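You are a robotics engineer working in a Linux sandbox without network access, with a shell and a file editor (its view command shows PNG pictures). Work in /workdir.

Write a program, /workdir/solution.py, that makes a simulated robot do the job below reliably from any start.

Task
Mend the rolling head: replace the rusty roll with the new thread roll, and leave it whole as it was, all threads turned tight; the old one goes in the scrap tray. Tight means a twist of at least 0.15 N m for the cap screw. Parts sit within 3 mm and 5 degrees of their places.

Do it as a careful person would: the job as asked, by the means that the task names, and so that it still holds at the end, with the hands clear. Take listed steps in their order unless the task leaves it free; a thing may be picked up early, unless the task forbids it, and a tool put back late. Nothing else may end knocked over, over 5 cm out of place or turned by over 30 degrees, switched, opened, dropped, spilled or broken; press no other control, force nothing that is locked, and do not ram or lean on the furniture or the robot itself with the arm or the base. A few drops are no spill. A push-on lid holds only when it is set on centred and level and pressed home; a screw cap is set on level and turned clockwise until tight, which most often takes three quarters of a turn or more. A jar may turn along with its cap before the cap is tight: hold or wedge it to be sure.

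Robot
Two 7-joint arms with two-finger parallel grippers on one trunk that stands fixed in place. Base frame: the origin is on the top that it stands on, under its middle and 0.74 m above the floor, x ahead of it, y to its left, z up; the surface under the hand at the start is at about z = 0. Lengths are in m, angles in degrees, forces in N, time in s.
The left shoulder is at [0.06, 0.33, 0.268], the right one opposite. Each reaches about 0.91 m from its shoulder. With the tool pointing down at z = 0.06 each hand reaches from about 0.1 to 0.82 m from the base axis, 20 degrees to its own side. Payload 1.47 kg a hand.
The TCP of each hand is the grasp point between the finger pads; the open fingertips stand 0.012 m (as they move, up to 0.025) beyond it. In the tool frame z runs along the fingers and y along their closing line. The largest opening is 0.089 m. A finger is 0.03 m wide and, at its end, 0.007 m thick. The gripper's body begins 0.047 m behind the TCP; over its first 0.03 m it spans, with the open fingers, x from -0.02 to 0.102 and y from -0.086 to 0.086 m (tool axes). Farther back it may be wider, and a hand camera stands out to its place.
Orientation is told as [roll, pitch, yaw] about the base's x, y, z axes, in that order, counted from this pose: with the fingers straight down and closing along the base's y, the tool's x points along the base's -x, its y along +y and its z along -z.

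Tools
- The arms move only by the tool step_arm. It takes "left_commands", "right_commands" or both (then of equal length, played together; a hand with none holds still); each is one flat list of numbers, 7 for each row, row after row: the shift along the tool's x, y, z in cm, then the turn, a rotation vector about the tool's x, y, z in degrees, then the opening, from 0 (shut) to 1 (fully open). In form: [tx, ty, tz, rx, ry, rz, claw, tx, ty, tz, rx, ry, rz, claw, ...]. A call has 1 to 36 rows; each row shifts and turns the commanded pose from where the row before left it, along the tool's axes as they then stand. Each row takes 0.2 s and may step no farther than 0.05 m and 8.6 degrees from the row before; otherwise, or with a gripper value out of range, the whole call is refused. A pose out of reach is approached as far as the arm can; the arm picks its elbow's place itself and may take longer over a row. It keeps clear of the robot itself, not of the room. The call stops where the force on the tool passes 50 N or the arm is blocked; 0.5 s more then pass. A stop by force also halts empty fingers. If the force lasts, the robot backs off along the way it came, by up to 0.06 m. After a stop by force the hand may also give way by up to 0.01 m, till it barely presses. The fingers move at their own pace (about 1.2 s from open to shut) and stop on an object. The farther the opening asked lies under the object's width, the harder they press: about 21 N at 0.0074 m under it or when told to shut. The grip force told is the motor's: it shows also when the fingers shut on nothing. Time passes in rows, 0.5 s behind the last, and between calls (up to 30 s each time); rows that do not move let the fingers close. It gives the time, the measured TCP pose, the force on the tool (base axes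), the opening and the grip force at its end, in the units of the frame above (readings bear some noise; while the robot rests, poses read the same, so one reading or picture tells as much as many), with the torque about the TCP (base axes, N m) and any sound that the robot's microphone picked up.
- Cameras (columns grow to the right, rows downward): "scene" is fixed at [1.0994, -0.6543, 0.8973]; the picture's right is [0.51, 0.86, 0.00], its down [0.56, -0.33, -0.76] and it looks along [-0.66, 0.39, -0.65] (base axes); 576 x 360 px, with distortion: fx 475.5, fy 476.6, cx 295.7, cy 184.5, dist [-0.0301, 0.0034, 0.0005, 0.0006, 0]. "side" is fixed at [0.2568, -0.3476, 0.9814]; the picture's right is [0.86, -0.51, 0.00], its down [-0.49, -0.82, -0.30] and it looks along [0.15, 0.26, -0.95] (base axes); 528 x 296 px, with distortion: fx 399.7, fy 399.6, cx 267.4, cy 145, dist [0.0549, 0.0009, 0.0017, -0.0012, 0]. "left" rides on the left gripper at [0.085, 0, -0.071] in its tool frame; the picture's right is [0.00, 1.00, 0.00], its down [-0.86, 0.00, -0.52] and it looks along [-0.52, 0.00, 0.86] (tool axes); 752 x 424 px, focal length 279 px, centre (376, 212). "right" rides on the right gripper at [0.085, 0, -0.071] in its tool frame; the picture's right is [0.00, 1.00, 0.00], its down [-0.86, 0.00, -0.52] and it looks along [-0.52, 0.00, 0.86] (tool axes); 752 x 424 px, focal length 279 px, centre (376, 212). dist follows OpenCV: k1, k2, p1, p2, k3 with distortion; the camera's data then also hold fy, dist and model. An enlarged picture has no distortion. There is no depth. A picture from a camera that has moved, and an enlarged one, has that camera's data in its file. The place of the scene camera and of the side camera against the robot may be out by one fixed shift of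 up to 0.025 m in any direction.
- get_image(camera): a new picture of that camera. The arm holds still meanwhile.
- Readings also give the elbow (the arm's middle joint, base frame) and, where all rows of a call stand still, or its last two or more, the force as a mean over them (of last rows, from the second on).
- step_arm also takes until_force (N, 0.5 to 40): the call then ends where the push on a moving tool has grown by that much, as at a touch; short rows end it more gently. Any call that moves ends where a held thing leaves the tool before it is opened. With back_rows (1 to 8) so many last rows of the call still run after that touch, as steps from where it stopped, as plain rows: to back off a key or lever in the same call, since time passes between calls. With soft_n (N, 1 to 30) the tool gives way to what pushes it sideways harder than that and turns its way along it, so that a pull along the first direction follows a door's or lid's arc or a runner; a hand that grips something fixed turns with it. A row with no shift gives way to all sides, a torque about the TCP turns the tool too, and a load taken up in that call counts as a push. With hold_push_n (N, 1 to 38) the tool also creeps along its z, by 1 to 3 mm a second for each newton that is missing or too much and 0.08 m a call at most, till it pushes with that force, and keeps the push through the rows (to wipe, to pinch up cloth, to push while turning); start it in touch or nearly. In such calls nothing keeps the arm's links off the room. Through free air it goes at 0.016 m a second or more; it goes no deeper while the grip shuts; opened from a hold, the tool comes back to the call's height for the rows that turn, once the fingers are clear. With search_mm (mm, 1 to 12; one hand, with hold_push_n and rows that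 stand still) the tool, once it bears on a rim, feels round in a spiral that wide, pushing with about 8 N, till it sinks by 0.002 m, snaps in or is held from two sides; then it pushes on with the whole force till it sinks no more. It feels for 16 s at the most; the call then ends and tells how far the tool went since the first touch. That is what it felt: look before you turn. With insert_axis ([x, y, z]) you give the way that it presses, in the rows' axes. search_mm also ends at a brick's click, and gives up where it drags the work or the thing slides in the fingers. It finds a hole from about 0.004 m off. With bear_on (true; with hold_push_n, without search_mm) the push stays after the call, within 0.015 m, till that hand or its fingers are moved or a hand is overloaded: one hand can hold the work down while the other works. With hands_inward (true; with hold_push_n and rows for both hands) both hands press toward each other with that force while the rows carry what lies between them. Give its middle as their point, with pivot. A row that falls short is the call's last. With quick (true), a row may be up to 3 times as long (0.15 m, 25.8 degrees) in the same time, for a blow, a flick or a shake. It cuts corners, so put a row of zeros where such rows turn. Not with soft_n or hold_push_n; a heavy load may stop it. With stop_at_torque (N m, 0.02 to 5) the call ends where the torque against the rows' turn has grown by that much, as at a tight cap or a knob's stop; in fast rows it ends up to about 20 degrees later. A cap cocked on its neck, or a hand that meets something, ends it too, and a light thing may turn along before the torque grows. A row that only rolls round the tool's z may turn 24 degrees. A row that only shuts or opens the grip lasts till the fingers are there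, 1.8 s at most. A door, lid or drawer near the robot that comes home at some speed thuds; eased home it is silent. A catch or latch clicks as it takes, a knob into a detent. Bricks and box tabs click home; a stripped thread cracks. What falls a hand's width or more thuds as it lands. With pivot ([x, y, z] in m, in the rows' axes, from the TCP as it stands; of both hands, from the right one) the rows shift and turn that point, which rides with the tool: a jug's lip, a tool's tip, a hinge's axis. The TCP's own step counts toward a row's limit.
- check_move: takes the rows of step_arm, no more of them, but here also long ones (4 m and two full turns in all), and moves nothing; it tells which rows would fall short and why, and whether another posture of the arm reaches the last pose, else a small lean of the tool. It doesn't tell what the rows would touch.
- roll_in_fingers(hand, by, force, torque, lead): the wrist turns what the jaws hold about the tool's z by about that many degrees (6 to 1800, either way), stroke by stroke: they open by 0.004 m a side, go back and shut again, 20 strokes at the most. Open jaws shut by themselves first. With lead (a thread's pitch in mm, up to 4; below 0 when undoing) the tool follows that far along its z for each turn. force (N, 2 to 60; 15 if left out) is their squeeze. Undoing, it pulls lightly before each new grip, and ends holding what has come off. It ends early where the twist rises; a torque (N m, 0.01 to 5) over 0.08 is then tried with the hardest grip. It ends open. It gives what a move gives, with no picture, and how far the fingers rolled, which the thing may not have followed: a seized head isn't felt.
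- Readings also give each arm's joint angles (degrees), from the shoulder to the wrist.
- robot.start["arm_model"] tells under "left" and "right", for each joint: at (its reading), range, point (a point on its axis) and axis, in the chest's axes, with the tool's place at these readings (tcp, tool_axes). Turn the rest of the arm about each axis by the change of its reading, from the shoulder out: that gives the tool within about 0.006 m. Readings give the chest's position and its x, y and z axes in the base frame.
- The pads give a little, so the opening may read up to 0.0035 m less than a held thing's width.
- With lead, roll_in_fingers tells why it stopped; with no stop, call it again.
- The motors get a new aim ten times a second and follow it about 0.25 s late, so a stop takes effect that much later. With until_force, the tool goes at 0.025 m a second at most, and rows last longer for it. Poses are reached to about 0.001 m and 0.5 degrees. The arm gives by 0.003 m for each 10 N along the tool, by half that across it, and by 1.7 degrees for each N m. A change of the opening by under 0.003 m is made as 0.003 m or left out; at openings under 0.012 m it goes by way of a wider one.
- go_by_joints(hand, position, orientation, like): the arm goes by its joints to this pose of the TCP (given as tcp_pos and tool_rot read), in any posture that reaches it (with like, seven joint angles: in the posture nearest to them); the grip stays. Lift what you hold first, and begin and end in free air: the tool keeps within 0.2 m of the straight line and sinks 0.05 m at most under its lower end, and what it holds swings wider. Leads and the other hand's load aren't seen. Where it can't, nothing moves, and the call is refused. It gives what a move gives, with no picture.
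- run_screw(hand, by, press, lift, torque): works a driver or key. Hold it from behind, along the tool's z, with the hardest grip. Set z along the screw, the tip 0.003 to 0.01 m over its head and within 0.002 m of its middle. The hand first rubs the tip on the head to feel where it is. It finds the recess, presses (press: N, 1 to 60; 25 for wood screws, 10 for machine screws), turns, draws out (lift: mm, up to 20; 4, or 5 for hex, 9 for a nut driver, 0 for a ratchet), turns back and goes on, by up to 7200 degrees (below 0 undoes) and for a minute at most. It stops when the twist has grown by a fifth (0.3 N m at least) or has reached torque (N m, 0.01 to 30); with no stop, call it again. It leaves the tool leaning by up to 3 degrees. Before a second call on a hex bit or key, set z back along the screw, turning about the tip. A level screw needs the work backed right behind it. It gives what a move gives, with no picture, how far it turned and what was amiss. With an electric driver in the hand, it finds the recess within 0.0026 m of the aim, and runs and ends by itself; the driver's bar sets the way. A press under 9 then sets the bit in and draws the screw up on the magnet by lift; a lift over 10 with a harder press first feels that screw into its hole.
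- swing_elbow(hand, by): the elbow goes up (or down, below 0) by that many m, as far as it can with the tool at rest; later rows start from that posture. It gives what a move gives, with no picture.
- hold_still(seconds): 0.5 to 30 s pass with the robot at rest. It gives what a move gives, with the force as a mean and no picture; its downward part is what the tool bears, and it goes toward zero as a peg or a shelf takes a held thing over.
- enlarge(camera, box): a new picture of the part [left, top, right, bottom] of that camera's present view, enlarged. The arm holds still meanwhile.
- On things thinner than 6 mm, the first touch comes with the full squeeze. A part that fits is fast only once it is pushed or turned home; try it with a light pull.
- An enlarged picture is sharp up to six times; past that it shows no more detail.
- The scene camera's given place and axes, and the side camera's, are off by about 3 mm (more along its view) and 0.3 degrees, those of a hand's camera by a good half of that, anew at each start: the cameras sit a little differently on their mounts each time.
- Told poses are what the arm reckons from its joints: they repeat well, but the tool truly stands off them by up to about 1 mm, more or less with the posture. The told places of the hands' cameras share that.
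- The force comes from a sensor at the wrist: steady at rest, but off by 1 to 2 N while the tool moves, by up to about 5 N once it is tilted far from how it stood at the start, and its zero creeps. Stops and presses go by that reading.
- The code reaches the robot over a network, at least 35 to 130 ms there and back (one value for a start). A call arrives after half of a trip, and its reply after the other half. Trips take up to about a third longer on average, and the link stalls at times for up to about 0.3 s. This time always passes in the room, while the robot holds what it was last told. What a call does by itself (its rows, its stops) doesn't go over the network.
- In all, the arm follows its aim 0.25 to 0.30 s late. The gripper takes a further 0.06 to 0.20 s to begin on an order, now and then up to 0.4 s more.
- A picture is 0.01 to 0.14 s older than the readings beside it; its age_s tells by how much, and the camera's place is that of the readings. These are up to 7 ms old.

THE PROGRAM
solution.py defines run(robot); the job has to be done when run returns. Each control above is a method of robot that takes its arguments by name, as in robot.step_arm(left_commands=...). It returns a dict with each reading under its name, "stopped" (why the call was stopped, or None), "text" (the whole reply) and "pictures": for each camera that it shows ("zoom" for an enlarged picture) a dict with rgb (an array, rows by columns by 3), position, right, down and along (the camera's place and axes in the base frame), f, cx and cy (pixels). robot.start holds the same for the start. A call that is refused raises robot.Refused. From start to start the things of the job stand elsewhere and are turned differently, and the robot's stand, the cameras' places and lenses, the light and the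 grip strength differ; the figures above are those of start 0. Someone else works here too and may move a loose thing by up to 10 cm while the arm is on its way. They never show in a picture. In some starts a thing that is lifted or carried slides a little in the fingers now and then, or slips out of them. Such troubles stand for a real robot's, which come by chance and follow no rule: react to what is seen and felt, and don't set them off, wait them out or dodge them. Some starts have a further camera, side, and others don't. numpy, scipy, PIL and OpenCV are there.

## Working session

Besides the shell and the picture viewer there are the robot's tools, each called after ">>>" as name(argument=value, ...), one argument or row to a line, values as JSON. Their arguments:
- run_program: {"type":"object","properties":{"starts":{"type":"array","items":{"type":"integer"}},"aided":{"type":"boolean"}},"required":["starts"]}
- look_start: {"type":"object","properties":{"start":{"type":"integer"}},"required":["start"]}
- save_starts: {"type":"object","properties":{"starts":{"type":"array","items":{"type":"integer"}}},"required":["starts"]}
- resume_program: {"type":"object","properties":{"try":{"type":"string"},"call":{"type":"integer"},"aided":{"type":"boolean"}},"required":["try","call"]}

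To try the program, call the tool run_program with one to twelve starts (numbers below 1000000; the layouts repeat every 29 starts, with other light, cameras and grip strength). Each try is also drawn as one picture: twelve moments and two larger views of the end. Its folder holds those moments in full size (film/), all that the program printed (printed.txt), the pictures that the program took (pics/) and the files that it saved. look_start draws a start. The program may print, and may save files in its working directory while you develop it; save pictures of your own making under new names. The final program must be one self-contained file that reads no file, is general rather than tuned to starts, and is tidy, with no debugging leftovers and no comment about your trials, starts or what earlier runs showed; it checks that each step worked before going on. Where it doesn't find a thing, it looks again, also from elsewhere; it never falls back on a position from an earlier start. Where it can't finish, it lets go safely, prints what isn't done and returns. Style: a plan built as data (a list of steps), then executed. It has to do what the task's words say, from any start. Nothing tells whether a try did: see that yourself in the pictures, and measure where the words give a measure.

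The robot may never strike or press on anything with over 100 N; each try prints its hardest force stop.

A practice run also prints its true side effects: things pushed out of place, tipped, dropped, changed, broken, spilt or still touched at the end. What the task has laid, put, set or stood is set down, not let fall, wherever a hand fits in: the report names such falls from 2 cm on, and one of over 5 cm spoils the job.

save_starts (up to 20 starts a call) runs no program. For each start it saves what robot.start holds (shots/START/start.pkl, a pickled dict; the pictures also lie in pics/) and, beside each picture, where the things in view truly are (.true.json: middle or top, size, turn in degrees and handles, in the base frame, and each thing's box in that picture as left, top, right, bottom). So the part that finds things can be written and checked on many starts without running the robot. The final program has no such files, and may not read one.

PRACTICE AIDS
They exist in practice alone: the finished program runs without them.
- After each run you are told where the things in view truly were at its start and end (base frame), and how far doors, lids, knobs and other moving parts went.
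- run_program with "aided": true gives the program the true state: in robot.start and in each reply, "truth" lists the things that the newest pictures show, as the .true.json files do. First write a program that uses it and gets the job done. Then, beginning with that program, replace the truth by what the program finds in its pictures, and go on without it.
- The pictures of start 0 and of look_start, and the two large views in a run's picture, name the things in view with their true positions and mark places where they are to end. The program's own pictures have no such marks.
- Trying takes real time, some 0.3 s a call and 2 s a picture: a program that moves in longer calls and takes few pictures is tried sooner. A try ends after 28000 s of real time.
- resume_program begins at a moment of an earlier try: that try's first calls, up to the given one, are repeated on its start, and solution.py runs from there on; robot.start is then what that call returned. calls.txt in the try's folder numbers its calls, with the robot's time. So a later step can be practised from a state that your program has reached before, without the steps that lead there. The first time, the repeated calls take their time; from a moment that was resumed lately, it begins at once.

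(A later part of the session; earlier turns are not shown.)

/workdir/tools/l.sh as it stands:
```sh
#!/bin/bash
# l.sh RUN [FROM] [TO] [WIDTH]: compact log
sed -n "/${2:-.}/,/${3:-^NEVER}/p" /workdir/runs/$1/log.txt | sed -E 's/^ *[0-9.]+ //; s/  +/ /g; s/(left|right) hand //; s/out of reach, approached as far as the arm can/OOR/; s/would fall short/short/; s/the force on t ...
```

```bash
cd /workdir; cat src/g_hands.py
```

```text
# ---------------------------------------------------------------- finding, taking and putting

TRIES = 5
LEANS = (-15.0, -28.0, 15.0, 28.0)      # for things very near to the arm's base, and very far from it
WRISTS = np.arange(30.0, 331.0, 15.0)
OUTWARD = np.array([180.0, 165.0, 195.0, 150.0, 210.0])     # the turns of the wrist for such a lean


class Workbench:
    """The two arms, what they know of the table, and the handling of loose parts."""

    def __init__(self, robot):
        self.arms = [Arm(robot, side) for side in SHOULDERS]
        self.arm = self.main = self.arms[0]     # the arm at work; the one that works on the head
        self.places, self.room, self.hold = {}, None, None
        self.failed_yaws = []                   # of the grips tried since the last good one

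    def use(self, arm):
        if not all(other.park() for other in self.arms if other is not arm):
            raise Trouble("an arm does not get out of the way")
        self.arm = arm

    def arms_near(self, pos):
        """Put each arm that may reach pos to work in turn, the main one first."""
        for arm in sorted(self.arms, key=lambda arm: arm is not self.main):
            if distance(pos, arm.shoulder) < max(REACH, min(self.how_far(pos) + 0.01, LEANING_REACH)):
                self.use(arm)
                yield arm

    def go(self, pos, yaw, pitch=0.0, hop=False):
        """Bring the hand to pos or to the clear height above it, over the top of anything tall."""
        arm = self.arm
        if self.room and not hop and not self.room.lets_pass(arm.route(pos, yaw, pitch)[1]):
            high = min(TALL + max(arm.hang, 0.03), LOOKOUT_HEIGHT)
            arm.move(at(arm.aim, max(high, arm.aim[2])), step=0.03)
            arm.move(self.room.off_walls(arm.aim), step=0.03)
            arm.travel(self.room.off_walls(at(pos, high)), yaw, pitch)
        went = arm.travel(pos, yaw, pitch, hop) or arm.cramped and arm.travel(pos, yaw, pitch, hop)
        if not (went or self.is_lost()):
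            raise OutOfReach("the hand does not get to its place")

    def go_to_look(self, pos, yaw):
        """A picture from a little way off its viewpoint serves as well."""
        with suppress(Trouble):
            self.go(self.room.off_walls(pos) if self.room else pos, yaw)

    def pin(self, index, z=0.0):
        """Pin 0 is the rusty roll's."""
        head = self.places[HEAD]
        return at(head.pos[:2] + turn("z", head.yaw)[:2, :2] @ PINS[index], z)

    # Finding.

    def look_around(self, pos):
        """Four views from pos, with the camera turned all round."""
        arm, views = self.arm, []
        for wrist in arm.in_turn((45, 135, 225, 315)):
            self.go_to_look(pos, arm.heading(pos) + wrist)
            views.append(arm.look())
        if arm.table_colour is None:
            arm.table_colour = table_colour(views)
            for view in views:
                view.table = arm.table_colour
        return views

    def look_over_table(self, out=0.36, inward=30.0):
        """Views all round from high over each arm's half of the table."""
        views = []
        for arm in sorted(self.arms, key=lambda arm: arm is not self.arm):
            self.use(arm)
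            way = -inward * np.sign(arm.shoulder[1])
            views += self.look_around(at(arm.shoulder + out * unit(way), LOOKOUT_HEIGHT))
        return views

    def how_far(self, points):
        """The distance from the nearer shoulder."""
        return np.min([distance(points, arm.shoulder) for arm in self.arms], axis=0)

    def spot(self, thing, views, near=None):
        """Note where the views show the thing standing on the table, if they do."""
        allowed = self.how_far(MAP) < REACH
        if near is not None:
            allowed &= distance(MAP, near) < 0.16
        if thing.grip:
            allowed &= distance(MAP, self.places[HEAD].pos) > 0.06
        xy = sighting(views, thing, allowed) if thing.look else None
        if xy is not None:
            self.places[thing] = Place(at(xy, 0.0), self.places[thing].yaw if thing in self.places else 0.0)
        return xy is not None

    def twins(self, thing):
        """The middles of the parts that stay on the head and may be taken for this one."""
        return np.array([self.pin(index, z + twin.height / 2) for index in (1, 2)
                         for twin, z in ((NEW_ROLL, ROLL_SEAT), (WASHER, WASHER_SEAT))])

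    def could_lie_at(self, thing, points):
        """Which of these points are in the open, and not within another part of its colour."""
        free = self.room.clearance(at(points, 0.0), self.places) > 0.8 * points[..., 2]
        taken = [(middle, 0.02) for middle in self.twins(thing)]
        taken += [(place.middle(other), other.radius + 0.005) for other, place in self.places.items()
                  if other is not thing and other.body and other.body.keys() & thing.body.keys()]
        apart = np.all([np.linalg.norm(points - middle, axis=-1) > size for middle, size in taken], axis=0)
        return (self.how_far(points) < LEANING_REACH) & free & apart

    def examine(self, thing, near):
        """Note how the thing lies with its middle near this point, if close views show it there."""
        if distance(near, self.arm.shoulder) > 0.66:
            self.use(min(self.arms, key=lambda arm: distance(near, arm.shoulder)))
        arm, views = self.arm, []
        arm.set_gap(FULL_GAP)
        for z, back in ((0.17, 0.0), (0.33, 0.09)):
            for yaw in arm.heading(near) + np.array(arm.in_turn((60, 180, 300))):
                pos = arm.over(near[:2] - back * unit(yaw), z, 0.22, EASY_REACH)
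                if z > 0.3 or self.room.hand_clearance(pos, pointing_down(yaw), FULL_GAP, []) > 0.01:
                    self.go_to_look(pos, yaw)
                    views.append(arm.look_closely(near, thing.radius + 0.035))
            views = [view for view in views if view.shows(view.project(near))]
            if len(views) > 2:
                break
        place, was = views and fit_lying(views, thing, near, self.twins(thing)), self.places[thing]
        if place and thing.period:
            place = place._replace(yaw=was.yaw + wrap(place.yaw - was.yaw, thing.period))
        elif place and place.is_level:
            place = place._replace(yaw=bearing(place.pos - self.places[HEAD].pos))
        self.places[thing] = place or was
        return bool(place)

    def follow_up(self, thing, views):
        """Find the thing by what these views suggest."""
        standing = self.spot(thing, views)
        if not thing.body:
            return standing
        points = [self.places[thing].middle(thing)] if standing else []
        points += leads(views, thing, lambda points: self.could_lie_at(thing, points))
        return any(self.examine(thing, point) for point in points)

    def search(self, thing):
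        """Find a thing anew: at its last place, then around there, then everywhere."""
        arm, place = self.arm, self.places[thing]
        found = (place.pos[2] > 0 and self.examine(thing, place.middle(thing))
                 or self.follow_up(thing, self.look_around(arm.over(place.pos, 0.33, 0.25, 0.55)))
                 or not self.hold and self.follow_up(thing, self.look_over_table()))
        self.use(arm)
        if not found:
            raise Trouble(f"the {thing.name} is nowhere to be seen")

    # Choosing how to turn the hand.

    def best_yaw(self, pos_at, yaws, gap, ignore, pitch_at=lambda yaw: 0.0, least_room=-np.inf):
        """The yaw, of these, at which the hand reaches pos_at(yaw) with the most room; or None.

        A yaw at which a grip has just failed counts as having less room.
        """
        arm = self.arm

        def room(yaw):
            room = self.room.hand_clearance(pos_at(yaw), pointing_down(yaw, pitch_at(yaw)), gap, ignore)
            return min(room, 0.03) - 0.02 * sum(abs(wrap(yaw - failed)) < 25 for failed in self.failed_yaws)

        def cost(yaw):
            wrist = arm.wrist(pos_at(yaw), yaw)
            turning = (3e-5 if self.hold else 1e-5) * abs(wrist - arm.wrist_now())
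            return 2e-5 * abs(wrist - 180) + turning - room(yaw)

        yaws = [yaw for yaw in yaws if arm.wrist_allows(pos_at(yaw), yaw) and room(yaw) > least_room]
        yaws.sort(key=cost)
        return next((yaw for yaw in yaws[:8] if arm.reaches(pos_at(yaw), yaw, pitch_at(yaw))), None)

    def yaws_at(self, thing, place):
        """The tool yaws at which the fingers fit on the thing, closing about level."""
        if thing.period:
            yaws = place.yaw + np.arange(0, 360, 60 if thing is PLATE else 180)
            askew = np.abs(place.tilt(yaws + 90))
            return yaws[askew < askew.min() + 2]
        if not place.is_level:
            return bearing(place.axis) + np.array([0, 180])
        if place.on_head and (self.is_on_pin(place) or not self.failed_yaws):
            return place.yaw + np.array([0, 180])
        return self.arm.heading(place.pos) + WRISTS

    def is_on_pin(self, place):
        return distance(place.pos, self.pin(0)) < 0.006

    @staticmethod
    def grip_pos(thing, place, yaw, pitch):
        """Where the TCP stands to take the thing; a slanting hand takes it near the pads' lower corner."""
        grip, middle, slant = thing.grip, place.middle(thing), np.radians(abs(pitch))
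        offset = grip.offset * np.cos(np.radians(3 * (yaw - place.yaw)))
        if pitch and not grip.offset:
            offset = -np.sign(pitch) * np.clip(0.015 - (middle[2] / 2 - 0.0005) / np.sin(slant), 0, 0.0105)
        to_table = (middle[2] - 0.001 - (0.015 - abs(offset)) * np.sin(slant)) / np.cos(slant)
        depth = min(thing.height / 2 - grip.tips, to_table)
        return middle + pointing_down(yaw, pitch) @ [-offset, 0, depth - fingertip(grip.width)]

    def choose_grip(self, thing):
        """Yaw and pitch for taking the thing; turns to the other arm if the main one falls short."""
        place = self.places[thing]
        ignore = [thing, HEAD] if place.on_head else [thing]

        def matching(yaw):
            return np.clip(place.tilt(yaw), PITCHES[0], 25.0) if abs(place.tilt(yaw)) < 60 else 0.0

        options = ((room, arm) for room in (-0.005, -np.inf) for arm in self.arms_near(place.pos))
        for least_room, arm in options:
            ways = [(self.yaws_at(thing, place), matching)]
            if place.is_level and not thing.period:
                ways += [(arm.heading(place.pos) + OUTWARD, lambda yaw, lean=lean: lean) for lean in LEANS]
                ways = ways[np.digitize(distance(place.pos, arm.shoulder), [0.195, 0.14]):]
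            for yaws, pitch_at in ways:
                yaw = self.best_yaw(lambda yaw: self.grip_pos(thing, place, yaw, pitch_at(yaw)), yaws,
                                    thing.grip.width + 0.012, ignore, pitch_at, least_room)
                if yaw is not None:
                    return yaw, pitch_at(yaw)
        raise OutOfReach(f"the {thing.name} is out of reach")

    # Taking.

    def set_hold(self, hold):
        self.hold, self.arm.hang = hold, hold.hang if hold else 0.0

    def is_lost(self):
        return bool(self.hold) and self.arm.gap < self.hold.thing.grip.width - 0.005

    def check_hold(self):
        """Measure how the held thing sits; if it has left the fingers, find it and give False."""
        arm, hold, thing = self.arm, self.hold, self.hold.thing
        for _ in range(2):
            if self.is_lost() or thing.edges is None or hold.measure(arm):
                break
        self.set_hold(None if self.is_lost() else hold)
        if not self.hold:
            last = self.places[thing].pos
            self.places[thing] = Place(last if distance(arm.pos, last) < 0.04 else at(arm.pos, 0.0),
                                       yaw_and_pitch(arm.axes)[0] + hold.spin)
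            self.search(thing)
        return bool(self.hold)

    def home_in(self, thing, gap):
        """Bring the open hand just above a thing that stands on the table; its yaw and pitch, or None."""
        yaw, pitch = self.choose_grip(thing)
        arm, was = self.arm, self.places[thing]
        self.go(self.grip_pos(thing, was, yaw, pitch), yaw, pitch)
        arm.set_gap(gap)
        if self.spot(thing, [arm.look()], near=was.pos):
            pos = self.places[thing].pos
            if distance(pos, was.pos) > 0.015:
                return None
            height = 0.145 if distance(pos, self.places[HEAD].pos) < 0.1 else 0.095
            arm.move(at(self.grip_pos(thing, self.places[thing], yaw, pitch), height))
            view = arm.look_closely(at(pos, thing.height), thing.radius + 0.015)
            place = fit_standing(view, thing, pos, 0.008)
            if place:
                turned = wrap(place.yaw - was.yaw, thing.period) if thing.period else 0.0
                self.places[thing] = Place(place.pos, was.yaw + turned)
                return yaw + turned, pitch
        self.search(thing)
        return self.choose_grip(thing)

    def grasp(self, thing, yaw, pitch, gap):
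        """Lower the fingers around the thing and shut them; False if they do not get it."""
        arm, place = self.arm, self.places[thing]
        pos, axes = self.grip_pos(thing, place, yaw, pitch), pointing_down(yaw, pitch)
        start = pos - (thing.height + 0.012 + thing.radius * (1 - place.axis[2])) * axes[:, 2]
        if distance(start, arm.aim) > 0.015 or np.linalg.norm(turn_between(arm.aim_axes, axes)) > 15:
            self.go(start, yaw, pitch)
        arm.set_gap(gap)
        arm.move(start, axes)
        if arm.feel(pos, axes) or arm.pos[2] < pos[2] + 0.25 * thing.height:
            arm.set_gap(0.0)
            if abs(arm.gap - thing.grip.width) < 0.003:
                top = (place.pos + thing.height * place.axis - arm.pos) @ arm.axes
                spin = place.yaw - yaw if thing.period else 0.0
                self.set_hold(Hold(thing, np.array([*top, place.tilt(yaw) - pitch, spin])))
        return bool(self.hold)

    def lift(self, place, yaw):
        """Lift what has just been grasped at this place; False if it is stuck.

        The plate goes up slowly: screws that rest in the mouth of their thread need time to follow.
        """
        arm, rise = self.arm, 0.015
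        if place.on_head:
            rise = max(rise, self.hover(self.hold.thing, place) + 0.002)
            if 0 < abs(place.tilt(yaw)) < 20:
                arm.press(*self.hold.tool_at(place.pos + 0.0025 * UP, yaw))
                arm.press(arm.aim + at(arm.given(), 0.0))
        start = arm.aim
        arm.feel(start + rise * UP, step=0.0004 if self.hold.thing is PLATE else 0.004, limit=14.0)
        if self.is_lost() or arm.pos[2] > start[2] + rise - 0.003:
            return True
        arm.feel(start)
        return False

    @staticmethod
    def hover(thing, seat):
        """How far above a seat the thing, with any screws that hang in it, is clear of the pins."""
        return PIN_TOP + 0.006 + 0.005 * (thing is PLATE) - seat.pos[2]

    def try_to_take(self, thing):
        """Pick the thing up, or else find out where it is now."""
        place = self.places[thing]
        gap = min(thing.grip.width + (0.007 if place.on_head or thing is PLATE else 0.014), FULL_GAP)
        standing = thing.look and place.is_level and place.pos[2] == 0
        grip = self.home_in(thing, gap) if standing else self.choose_grip(thing)
        if grip is None:
            return False
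        if self.grasp(thing, *grip, gap) and self.lift(self.places[thing], grip[0]):
            self.failed_yaws = []
            return self.check_hold()
        self.failed_yaws.append(grip[0])
        self.let_go(gap)
        self.search(thing)
        return False

    def take(self, thing):
        for _ in range(3 * TRIES):
            try:
                if self.hold or self.try_to_take(thing):
                    return
                lies_badly = len(self.failed_yaws) > 2
            except OutOfReach:
                lies_badly = True
            if lies_badly and thing is not PLATE and not self.is_on_pin(self.places[thing]):
                self.drag(thing)
        raise Trouble(f"the {thing.name} cannot be picked up")

    def drag(self, thing):
        """Set the fingertips on the top of a thing that lies badly, and draw it towards the open."""
        place = self.places[thing]
        points = place.pos + np.vstack(list(thing.body.values())) @ (place.lean @ turn("z", place.yaw)).T
        top = points[points[:, 2] > points[:, 2].max() - 0.003].mean(0)
        ways = np.arange(0, 360, 30) if place.axis[2] > 0.7 else bearing(place.axis) + np.array([0, 180])
        ends = at(top[:2] + 0.08 * unit(ways), 0.0)
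        awkward = 3 * np.maximum(self.how_far(ends), EASY_REACH) - np.minimum(ends[:, 0], TRUNK_GAP)
        way = ways[np.argmax(self.room.clearance(ends, [thing]) - awkward)]
        if top[2] > place.pos[2] + 0.045:       # a shaft that stands up is pushed over from behind
            top = top - at(0.022 * unit(way), 0.012)
        for pitch, arm in ((pitch, arm) for pitch in (0.0, *LEANS) for arm in self.arms_near(top)):
            def touch(yaw):
                return top - pointing_down(yaw, pitch) @ [-0.015 * np.sign(pitch), 0.0, fingertip(0.0)]

            yaws = arm.heading(top) + OUTWARD if pitch else way + np.arange(0, 360, 90)
            yaw = self.best_yaw(touch, yaws, 0.0, [thing, HEAD, PLATE], lambda yaw: pitch)
            if yaw is not None:
                self.go(touch(yaw), yaw, pitch)
                arm.set_gap(0.0)
                arm.move(touch(yaw) + 0.015 * UP)
                arm.feel(touch(yaw) - 0.008 * UP)
                arm.press(arm.aim - 0.0015 * UP)
                arm.feel(arm.aim + at(0.06 * unit(way), 0.0), limit=15.0)
                self.let_go(0.0)
                self.failed_yaws = []
                self.places[thing] = Place(at(place.pos, 0.0))
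                return self.search(thing)
        raise OutOfReach(f"the {thing.name} is out of reach")

    def take_squarely(self, thing):
        """Have the thing upright in the main hand, setting it down and taking it anew if need be."""
        for _ in range(TRIES):
            self.take(thing)
            if self.arm is self.main and abs(self.hold.tilt) < (18 if thing is PLATE else 8):
                return
            self.set_aside()
        raise Trouble(f"the {thing.name} does not sit squarely in the fingers")

    # Putting.

    def let_go(self, gap):
        """Open the fingers this far and draw them up clear."""
        self.arm.set_gap(gap)
        self.set_hold(None)
        self.arm.move(at(self.arm.aim, max(self.arm.aim[2], CLEAR_HEIGHT + 0.026)), step=0.015)

    def carry_to(self, place, yaws, ignore):
        """Carry the held thing to above this place; the tool's yaw, or None if it does not get there."""
        hold, thing = self.hold, self.hold.thing
        yaw = self.best_yaw(lambda yaw: hold.tool_at(place.pos, yaw)[0], yaws, thing.grip.width + 0.008,
                            [thing, *ignore], lambda yaw: hold.pitch)
        if yaw is None:
            return None
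        pos, _ = hold.tool_at(place.pos + self.hover(thing, place) * UP, yaw)
        self.go(pos, yaw, hold.pitch, hop=place.on_head and distance(pos, self.arm.aim) < 0.05)
        return yaw if self.check_hold() else None

    def ease_in(self, pos, axes):
        """Go down to pos, giving way to the taper that the held thing catches on; how far it gave way."""
        arm, aside = self.arm, np.zeros(3)
        arm.feel(pos, axes, step=0.003, limit=11.0)
        for _ in range(8):
            if arm.pos[2] > pos[2] + 0.0012 and not self.is_lost():
                aside += np.clip(2 * at(arm.given(), 0.0), -0.0012, 0.0012)
                arm.press(at(pos + aside, max(pos[2], arm.pos[2] - 0.0025)), axes)
        return aside + at(arm.given(), 0.0)

    def lower(self, foot, yaw, hover, entered=None):
        """Lower the held thing, slowly from the hover height on; how far short of foot it stops.

        A thing that goes on pins is eased in as far as the entered height.  Gives None if it is lost.
        """
        arm = self.arm
        pos, axes = self.hold.tool_at(foot, yaw)
        if arm.aim[2] > pos[2] + hover + 0.027:
            arm.move(pos + (hover + 0.025) * UP, axes, step=0.015)
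        if arm.aim[2] > pos[2] + hover + 0.005:
            arm.feel(pos + hover * UP, axes, step=0.005)
            if not self.check_hold():
                return None
        pos, axes = self.hold.tool_at(foot, yaw)
        if np.linalg.norm(pos + hover * UP - arm.aim) > 0.0004:
            arm.move(pos + hover * UP, axes, step=0.005)
        if entered is not None:
            pos = pos + self.ease_in(pos + entered * UP, axes)
        if entered is None or arm.pos[2] < pos[2] + entered + 0.002:
            arm.feel(pos - 0.0015 * UP, axes, step=0.003, limit=11.0)
        return arm.pos[2] - pos[2] if not self.is_lost() or self.check_hold() else None

    def try_to_set_down(self, pos, yaws, ignore=()):
        """Set the held thing down at pos, with the tool at one of these yaws; True if that is done."""
        thing = self.hold.thing
        yaw = self.carry_to(Place(pos), yaws, ignore)
        short = None if yaw is None else self.lower(pos, yaw, 0.012)
        if short is None:
            return False
        if short > 0.008:
            self.arm.move(self.arm.aim + 0.03 * UP, step=0.01)
            return False
        self.places[thing] = Place(pos, yaw + self.hold.spin)
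        self.let_go(thing.grip.width + 0.008)
        return True

    def set_aside(self, near=None, yaws_at=None):
        """Set the held thing on a free spot of the table that the main arm reaches."""
        thing, near = self.hold.thing, self.arm.pos if near is None else near
        for spot in self.room.free_spots(thing, near, {self.arm, self.main}):
            self.try_to_set_down(spot, yaws_at(spot) if yaws_at else self.arm.heading(spot) + WRISTS)
            if not self.hold:
                return
        raise Trouble(f"there is no free spot for the {thing.name}")

    def set_down_here(self):
        """Lower the held thing onto whatever is under it."""
        for _ in range(TRIES):
            self.arm.feel(at(self.arm.aim, 0.0), step=0.005)
            if self.arm.push()[2] > 2.0 or self.is_lost():
                break
        self.places[self.hold.thing] = Place(at(self.arm.pos, 0.0))
        self.let_go(self.hold.thing.grip.width + 0.012)
```

```bash
cd /workdir; tools/l.sh 068_start1029 . NEVER 190 | head -n 190; cat tools/stat.sh; tail -n 30 runs/068_start1029/printed.txt
```

```text
#0 == find the things on the table
#27 sighting rolling_head -> [317.7 -102.9] pic8
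#27 sighting hex_key -> [484.2 -232.2] pic8
#27 sighting scrap_tray -> [151.8 110.1] pic8
#27 sighting new_roll -> [151.4 -210.0] pic8
#27 == measure the head
#36 fit_standing front_plate,[317.7 -102.9 76.0],0.012,(-0.003,0.003,0.003) -> P([316.1 -104.1 78.7],105.2) q0.92 pic12 
#36 fit_standing front_plate,[317.7 -102.9 76.0],0.012,(-0.003,0.003,0.003) -> P([319.2 -103.4 78.6],105.1) q0.91 pic12 
#36 fit_standing front_plate,[317.7 -102.9 76.0],0.012,(-0.003,0.003,0.003) -> P([319.5 -106.6 75.8],105.0) q0.47 pic12 
#36 fit_standing front_plate,[317.7 -102.9 76.0],0.012,(-0.003,0.003,0.003) -> P([317.6 -108.0 78.4],105.2) q0.86 pic12 
#36 fit_head -> (P([318.0 -105.6 0.0],105.1),[-2.3 -0.8 2.6]) 
#36 == undo cap screw 1
#36 > spin 0,1,0.0076
#40 feel [289.4 -134.3 111.5] miss [0.0 0.4 0.2] dF [ 0.3 0. -0.2] gap 18.0 elb 0.03
#59 press [299.1 -136.5 114.3] miss [-0.0 0.0 0.1] dF [ 0.1 0.2 -0.4] dM [-0.01 0.03 0. ]
#60 press [299.1 -136.5 112.3] miss [-0.0 0.2 0.1] dF [ 0.3 0. -0.1] dM [0.02 0.04 0.01]
#60 comes_free -> True 
#61 press [299.1 -136.5 111.9] miss [-0.1 0.2 0.5] dF [0.4 0. 0. ] dM [0.01 0.04 0. ]
#64 spin -> free 
#66 fit_rise -> 0.007127 q0.91 pic13
#66 == undo cap screw 2
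#66 > spin 1,1,0.0076
#70 feel [357.1 -116.0 111.5] miss [-0.3 -0.1 -0.3] dF [-0.1 -0.3 -0.1] gap 17.7 elb 0.02
#89 press [354.1 -106.1 114.4] miss [-0.3 -0.3 0.7] dF [-0.1 -0.2 0.1] dM [ 0.02 -0.01 -0.01]
#90 press [354.1 -106.1 112.4] miss [0.3 -0.1 0.3] dF [ 0. -0.3 0. ] dM [ 0.03 0.01 -0.01]
#90 comes_free -> True 
#91 press [354.1 -106.1 112.0] miss [0.2 -0.1 0.8] dF [ 0. -0.3 0.1] dM [ 0.03 0.02 -0.01]
#94 spin -> free 
#96 fit_rise -> 0.007981 q0.91 pic14
#96 == undo cap screw 3
#96 > spin 2,1,0.0076
#100 feel [307.4 -66.5 111.5] miss [0.4 0.2 0.3] dF [ 0. 0. -0.1] gap 17.7 elb 0.01
#119 press [300.3 -73.3 114.1] miss [-0.0 0.1 -0.2] dF [ 0.1 -0.3 -0.4] dM [0.03 0.03 0. ]
#120 press [300.3 -73.3 112.1] miss [-0.1 0.1 0.8] dF [ 0.1 -0.3 -0.4] dM [0.03 0.03 0. ]
#120 comes_free -> True 
#121 press [300.3 -73.3 111.7] miss [0.1 0.1 0.2] dF [ 0.2 -0.2 -0.1] dM [0.02 0.02 0. ]
#124 spin -> free 
#126 fit_rise -> 0.007271 q0.91 pic15
#126 == lift the front plate off
#127 choose_grip front_plate -> (225.1,0) 
#131 feel [312.0 -111.6 113.3] miss [-0.3 0.1 0.1] dF [-0.1 -0.2 0. ] gap 32.8 elb 0.03
#132 grasp front_plate,225.1,0,0.033 -> True 
#134 feel [312.0 -111.6 132.3] miss [-0.3 0.5 0.3] dF [-0.1 -0.2 -3. ] gap 26.1 elb 0.03
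#134 lift P([318.0 -105.6 76.0],225.1),225.1 -> True 
#135 measure -> True front plate [8.8 0.2 11.1 0.2 -0.1] q0.80 pic16
#135 == rest the front plate on the other two pins
#138 measure -> True front plate [8.9 0.0 11.1 0.4 0.1] q0.78 pic17
#139 feel [331.3 -81.3 114.2] miss [-0.6 0.2 -0.5] dF [ 0.7 -0.1 0.3] gap 26.1 elb 0.03
#140 feel [331.4 -81.3 111.7] miss [-0.6 0.3 1.5] dF [-0.9 -1. 5.4] gap 26.1 elb 0.03
#140 lower [339.8 -83.6 76.0],165.2,0.017,0.001 -> 1.649e-05 
#150 fit_lying (_,_,_),front_plate,[339.8 -83.6 89.0] -> P([339.4 -83.7 75.2],45.2,lean11>45) q0.68 pic20 
#150 == lay the washer aside
#151 choose_grip washer -> (225.1,0) 
#155 feel [296.1 -127.5 96.1] miss [0.5 0.3 0.5] dF [-0.2 -0.1 -0.1] gap 36.5 elb 0.04
#156 grasp washer,225.1,0,0.037 -> True 
#157 feel [296.1 -127.5 116.1] miss [0.3 0.3 0.1] dF [ 0. -0.3 -0.3] gap 29.9 elb 0.04
#157 lift P([296.1 -127.5 70.0],225.1),225.1 -> True 
#158 measure -> True washer [-0.7 0.2 21.4 0.2 -0.0] q0.90 pic21
#158 > set_aside [211.4 -212.6 0.0]
#158 > try_to_set_down [298.0 -250.0 0.0]
#163 measure -> True washer [-0.6 0.1 21.4 0.5 0.0] q0.93 pic22
#165 feel [298.1 -250.7 39.4] miss [0.3 0.3 0.7] dF [ 0. -0.1 0.1] gap 29.9 elb 0.02
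#166 measure -> True washer [-0.8 0.1 21.5 0.2 -0.0] q0.95 pic23
#167 feel [298.2 -250.9 26.0] miss [0.5 0.2 0.8] dF [-0.7 -0.2 2.9] gap 29.9 elb 0.01
#167 lower [298.0 -250.0 0.0],93.58,0.012 -> -0.0006799 
#169 try_to_set_down -> True 
#169 == put the rusty roll in the scrap tray
#170 choose_grip rusty_roll -> (225.1,0) 
#174 feel [296.1 -127.5 70.6] miss [0.4 0.5 -0.4] dF [0. 0.3 0. ] gap 52.8 elb -0.01
#175 grasp rusty_roll,225.1,0,0.053 -> True 
#176 feel [296.1 -127.5 116.6] miss [-0.5 0.0 0.0] dF [-0.3 0.3 -2.8] gap 46.1 elb -0.01
#176 lift P([296.1 -127.5 44.0],225.1),225.1 -> True 
#177 measure -> True rusty roll [-0.2 0.3 0.2 0.3 0.0] q0.79 pic24
#177 > find_tray 
#181 fit_oblong scrap_tray,[151.8 110.1 0.0] -> P([153.1 112.7 0.0],113.7) 
#181 find_tray -> P([153.1 112.7 0.0],113.7) 
#182 measure -> True rusty roll [-0.2 0.0 0.4 0.3 0.0] q0.76 pic26
#182 > try_to_set_down [153.1 112.7 4.0],[203.7 383.7],(scrap_tray)
#185 measure -> True rusty roll [-0.1 0.3 0.1 0.3 0.0] q0.74 pic27
#187 feel [153.1 113.0 42.1] miss [-0.0 0.2 -0.2] dF [ 0.1 -0.1 -0.1] gap 46.1 elb -0.02
#188 measure -> True rusty roll [-0.1 0.2 0.2 0.2 0.0] q0.83 pic28
#189 feel [153.1 112.9 28.7] miss [-0.1 0.8 1.8] dF [-0.4 -1.4 5.9] gap 46.1 elb -0.02
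#189 lower [153.1 112.7 4.0],203.7,0.012 -> 0.0002725 
#191 try_to_set_down -> True 
#199 fit_lying (_,_,_),rusty_roll,[153.1 112.7 17.0] -> P([153.2 113.1 3.9],-76.1) q0.96 pic31 
#199 > find_tray 
#203 fit_oblong scrap_tray,[153.1 112.7 0.0] -> P([153.2 112.3 0.0],114.3) 
#203 find_tray -> P([153.2 112.3 0.0],114.3) 
#203 == put the new roll on
#204 ! check_move short:  meet the robot's body; short by 0.022 m and 4.0 degrees; no clear posture reaches the last pose from here; it 
#205 ! check_move short:  meet the robot's body; short by 0.023 m and 5.0 degrees; no clear posture reaches the last pose from here; it 
#206 ! check_move short:  meet the robot's body; short by 0.01 m and 3.0 degrees; no clear posture reaches the last pose from here; it d
#207 ! check_move short:  meet the robot's body; short by 0.018 m and 2.0 degrees; no clear posture reaches the last pose from here; it 
#208 ! check_move short:  meet the robot's body; short by 0.033 m and 4.0 degrees; no clear posture reaches the last pose from here; it 
#209 ! check_move short: row 5, 6 (row 5: joint 2, 4 at its end (1 is at the shoulder); short by 0.07 m and 13.0 degrees; no clear posture reaches the last pose from 
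#210 ! check_move short: row 5, 6 (row 5: joint 2, 4 at its end (1 is at the shoulder); short by 0.063 m and 14.0 degrees; no clear posture reaches the last pose from
#211 ! check_move short: row 5, 6 (row 5: joint 2, 4 at its end (1 is at the shoulder); short by 0.071 m and 11.0 degrees; no clear posture reaches the last pose from
#212 ! check_move short: row 5, 6 (row 5: joint 2, 4 at its end (1 is at the shoulder); short by 0.042 m and 11.0 degrees; no clear posture reaches the last pose from
#213 ! check_move short:  meet the robot's body; short by 0.076 m and 8.0 degrees; no clear posture reaches the last pose from here; it 
#218 ! check_move short:  meet the robot's body; short by 0.018 m and 0.0 degrees; no clear posture reaches the last pose from here; it does
#219 ! check_move short:  meet the other arm; short by 0.009 m and 0.0 degrees; no clear posture reaches the last pose from here; it does
#220 ! check_move short:  meet the robot's body; short by 0.018 m and 0.0 degrees; no clear posture reaches the last pose from here; it do
#221 ! check_move short:  meet the other arm; short by 0.008 m and 2.0 degrees; no clear posture reaches the last pose from here; it d
#222 ! check_move short:  meet the robot's body; short by 0.017 m and 0.0 degrees; no clear posture reaches the last pose from here; it do
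#223 ! check_move short:  meet the other arm; short by 0.007 m and 0.0 degrees; another posture of the arm reaches the last pose)
#224 ! check_move short:  meet the robot's body; short by 0.057 m and 0.0 degrees; no clear posture reaches the last pose from here; it does
#225 ! check_move short:  meet the other arm; short by 0.016 m and 0.0 degrees; another posture of the arm reaches the last pose)
#226 ! check_move short:  meet the other arm; short by 0.123 m and 0.0 degrees; no clear posture reaches the last pose from here; it does wi
#227 ! check_move short:  meet the other arm; short by 0.02 m and 1.0 degrees; another posture of the arm reaches the last pose)
#228 ! check_move short:  meet the other arm; short by 0.008 m and 1.0 degrees; no clear posture reaches the last pose from here; it does
#229 ! check_move short:  meet the other arm; short by 0.009 m and 0.0 degrees; no clear posture reaches the last pose from here; it does
#230 ! check_move short:  meet the other arm; short by 0.034 m and 3.0 degrees; no clear posture reaches the last pose from here; it does
#231 ! check_move short:  meet the other arm; short by 0.132 m and 0.0 degrees; no clear posture reaches the last pose from here; it does wi
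#232 ! check_move short:  meet the other arm; short by 0.114 m and 0.0 degrees; no clear posture reaches the last pose from here; it does wi
#233 ! check_move short:  meet the other arm; short by 0.027 m and 2.0 degrees; no clear posture reaches the last pose from here; it does
#234 ! check_move short:  meet the other arm; short by 0.009 m and 0.0 degrees; no clear posture reaches the last pose from here; it does
#235 ! check_move short:  meet the other arm; short by 0.052 m and 6.0 degrees; no clear posture reaches the last pose from here)
#236 ! check_move short:  meet the other arm; short by 0.02 m and 1.0 degrees; another posture of the arm reaches the last pose)
#237 choose_grip new_roll -> (99.61,15) 
#241 sighting (_),new_roll -> [148.0 -210.4] pic33
#243 fit_standing new_roll,[148.0 -210.4 0.0],0.008 -> None q0.43 pic34 
#244 ! step_arm OOR:  meet the other arm; short by 0.029 m and 0.0 degrees)
#245 ! step_arm OOR:  meet the other arm; short by 0.0 m and 8.0 degrees)
#255 sighting (_,_,_,_),new_roll -> [148.3 -211.1] pic38
#255 leads (_,_,_,_),new_roll -> ([148.0 -212.0 5.0],[150.0 -208.0 65.0],[448.0 162.0 5.0],[404.0 132.0 5.0]) 
#256 ! detour [147.9 -210.3 325.4] [148.3 -211.1 170.0]
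#267 ! step_arm OOR:  meet the other arm; short by 0.008 m and 8.0 degrees)
#269 ! step_arm OOR:  meet the other arm; short by 0.006 m and 3.0 degrees)
#270 fit_lying (_,_,_,_),new_roll,[148.3 -211.1 13.0] -> P([148.2 -211.4 3.5],-96.0) q0.93 pic42 
#275 ! check_move short:  meet the robot's body; short by 0.054 m and 14.0 degrees; no clear posture reaches the last pose from here; it
#276 ! check_move short:  meet the robot's body; short by 0.047 m and 10.0 degrees; no clear posture reaches the last pose from here; it
#277 ! check_move short:  meet the robot's body; short by 0.024 m and 4.0 degrees; no clear posture reaches the last pose from here; it 
#278 ! check_move short:  meet the robot's body; short by 0.053 m and 19.0 degrees; no clear posture reaches the last pose from here; it
#279 ! check_move short:  meet the robot's body; short by 0.053 m and 17.0 degrees; no clear posture reaches the last pose from here; it
#280 ! check_move short:  meet the robot's body; short by 0.018 m and 4.0 degrees; no clear posture reaches the last pose from here; 
#281 ! check_move short:  meet the robot's body; short by 0.015 m and 3.0 degrees; no clear posture reaches the last pose from here; 
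#282 ! check_move short:  meet the robot's body; short by 0.02 m and 6.0 degrees; no clear posture reaches the last pose from here; i
#283 ! check_move short:  meet the robot's body; short by 0.006 m and 1.0 degrees; no clear posture reaches the last pose from here; 
#284 ! check_move short:  meet the robot's body; short by 0.026 m and 9.0 degrees; no clear posture reaches the last pose from here; 
#285 ! check_move short:  meet the other arm; short by 0.012 m and 0.0 degrees; no clear posture reaches the last pose from here; it does
#286 ! check_move short:  meet the other arm; short by 0.006 m and 2.0 degrees; no clear posture reaches the last pose from here; it doe
#287 ! check_move short:  meet the other arm; short by 0.013 m and 0.0 degrees; no clear posture reaches the last pose from here; it does
#288 choose_grip new_roll -> (204.3,0) 
#293 feel [148.2 -211.4 30.1] miss [-0.9 -0.1 -0.5] dF [ 0. 0. -0.5] gap 60.0 elb 0.06
#294 grasp new_roll,204.3,0,0.06 -> True 
#295 feel [148.2 -211.4 45.1] miss [-0.6 -0.1 -0.2] dF [ 0. 0.3 -3.2] gap 46.1 elb 0.06
#295 lift P([148.2 -211.4 3.5],-148.1),204.3 -> True 
#296 measure -> True new roll [0.9 -0.3 -0.5 0.1 0.0] q0.88 pic43
#296 > set_aside 
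#296 > try_to_set_down [154.0 -98.0 0.0]
#297 ! detour [148.5 -206.5 165.5] [154.7 -97.4 165.5]
#302 measure -> True new roll [0.7 -0.4 -0.7 -0.1 0.0] q0.88 pic44
#304 feel [154.4 -97.3 37.3] miss [0.7 -0.2 0.0] dF [-0.1 -0.1 0.1] gap 46.1 elb 0.04
#305 measure -> True new roll [0.8 -0.2 -0.6 0.0 0.0] q0.87 pic45
#306 ! step_arm stopped in row 5 (left hand): touch
#306 feel [154.6 -97.4 23.9] miss [0.2 -1.2 5.3] dF [ 0.2 -0.1 0. ] gap 46.1 elb 0.04
#306 lower [154.0 -98.0 0.0],27.39,0.012 -> 0.003799 
#308 try_to_set_down -> True 
#312 choose_grip new_roll -> (337.9,0) 
#316 sighting (_),new_roll -> [154.0 -98.0] pic46
#318 fit_standing new_roll,[154.0 -98.0 0.0],0.008 -> P([154.2 -97.8 0.0],-0.0) q0.93 pic47 
#321 feel [154.2 -97.8 26.6] miss [-0.6 0.3 0.0] dF [0.2 0. 0. ] gap 60.0 elb -0.01
#322 grasp new_roll,337.9,0,0.06 -> True 
#323 feel [154.2 -97.8 41.6] miss [-0.3 -0.2 0.5] dF [ 0. 0.1 -2.6] gap 45.5 elb -0.01
#323 lift P([154.2 -97.8 0.0],27.4),337.9 -> True 
#324 measure -> True new roll [-0.6 0.2 0.4 -0.0 -0.0] q0.89 pic48
#328 measure -> True new roll [-0.5 0.2 11.0 0.4 0.0] q0.85 pic49
#330 feel [296.4 -127.0 125.0] miss [-0.4 0.4 0.0] dF [-0.1 0.1 0. ] gap 45.5 elb 0.00
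#331 measure -> True new roll [-0.7 0.2 11.0 0.3 0.0] q0.89 pic50
#332 feel [296.5 -126.9 111.0] miss [0.2 0.2 0.1] dF [ 1. 0.4 -0.5] gap 45.5 elb 0.00
#333 feel [296.6 -126.8 79.5] miss [-0.0 0.3 1.7] dF [ 1.9 -1.8 4.7] gap 45.5 elb 0.00
#333 lower [296.1 -127.5 44.0],225.1,0.044,0.03 -> 0.0001955 
#338 fit_rise -> 0.0002622 q0.56 pic51
#338 looks_seated new_roll -> True 
#338 == put the washer on
#339 choose_grip washer -> (93.58,0) 
#342 sighting (_),washer -> [299.3 -251.3] pic52
#344 fit_standing washer,[299.3 -251.3 0.0],0.008 -> P([299.0 -250.4 -0.0],-0.0) q0.81 pic53 
#347 feel [299.0 -250.4 26.1] miss [0.3 0.3 0.0] dF [-0.3 0. 0.1] gap 44.4 elb 0.02
#348 grasp washer,93.58,0,0.044 -> True 
#349 feel [299.0 -250.4 41.1] miss [-0.7 0.3 0.4] dF [-0.3 0.1 -0.3] gap 29.9 elb 0.03
#349 lift P([299.0 -250.4 -0.0],93.6),93.58 -> True 
#350 measure -> True washer [-0.6 0.2 20.4 0.3 -0.0] q0.96 pic54
#354 ! step_arm stopped in row 1 (right hand): the held thing left the tool
#363 sighting (_,_,_,_),washer -> None pic58
#363 leads (_,_,_,_),washer -> ([312.0 -120.0 65.0],[298.0 -130.0 15.0],[316.0 -106.0 5.0],[694.0 -600.0 55.0]) 
#370 fit_lying (_,_,_),washer,[312.0 -120.0 65.0] -> P([310.9 -121.2 73.7],38.1,lean36>22) q0.87 pic61 
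#374 choose_grip washer -> (202.3,-28) 
#379 ! step_arm stopped in row 3 (right hand): touch
#379 feel [322.6 -116.4 96.5] miss [7.8 2.4 18.1] dF [0. 0.3 0.9] gap 36.8 elb -0.01
#!/bin/bash
# stat.sh RUNPREFIX: counts of notable events
cd /workdir/runs
for d in $1*; do echo -n "${d#*start}:"; for k in "left the tool" detour "passed its limit" "was blocked" "out of reach" "try_to_take -> False" "try_key -> False" "measure *-> False" "> drag" "spin *-> stiff"; do echo -n " $(grep -c "$k" $d/log.txt)"; done; echo " | tries: key $(grep -c '> try_key' $d/log.txt) spin $(grep -c '> spin' $d/log.txt) lower $(grep -c ' lower ' $d/log.txt) search $(grep -c '> search' $d/log.txt)"; done
Stopped: the washer cannot be picked up.  Not done: put the washer on; put the front plate on; spin cap screw 1 in; spin cap screw 2 in; spin cap screw 3 in; tighten cap screw 1; tighten cap screw 2; tighten cap screw 3; put the hex key back; inspect the head; draw the hand back.
```

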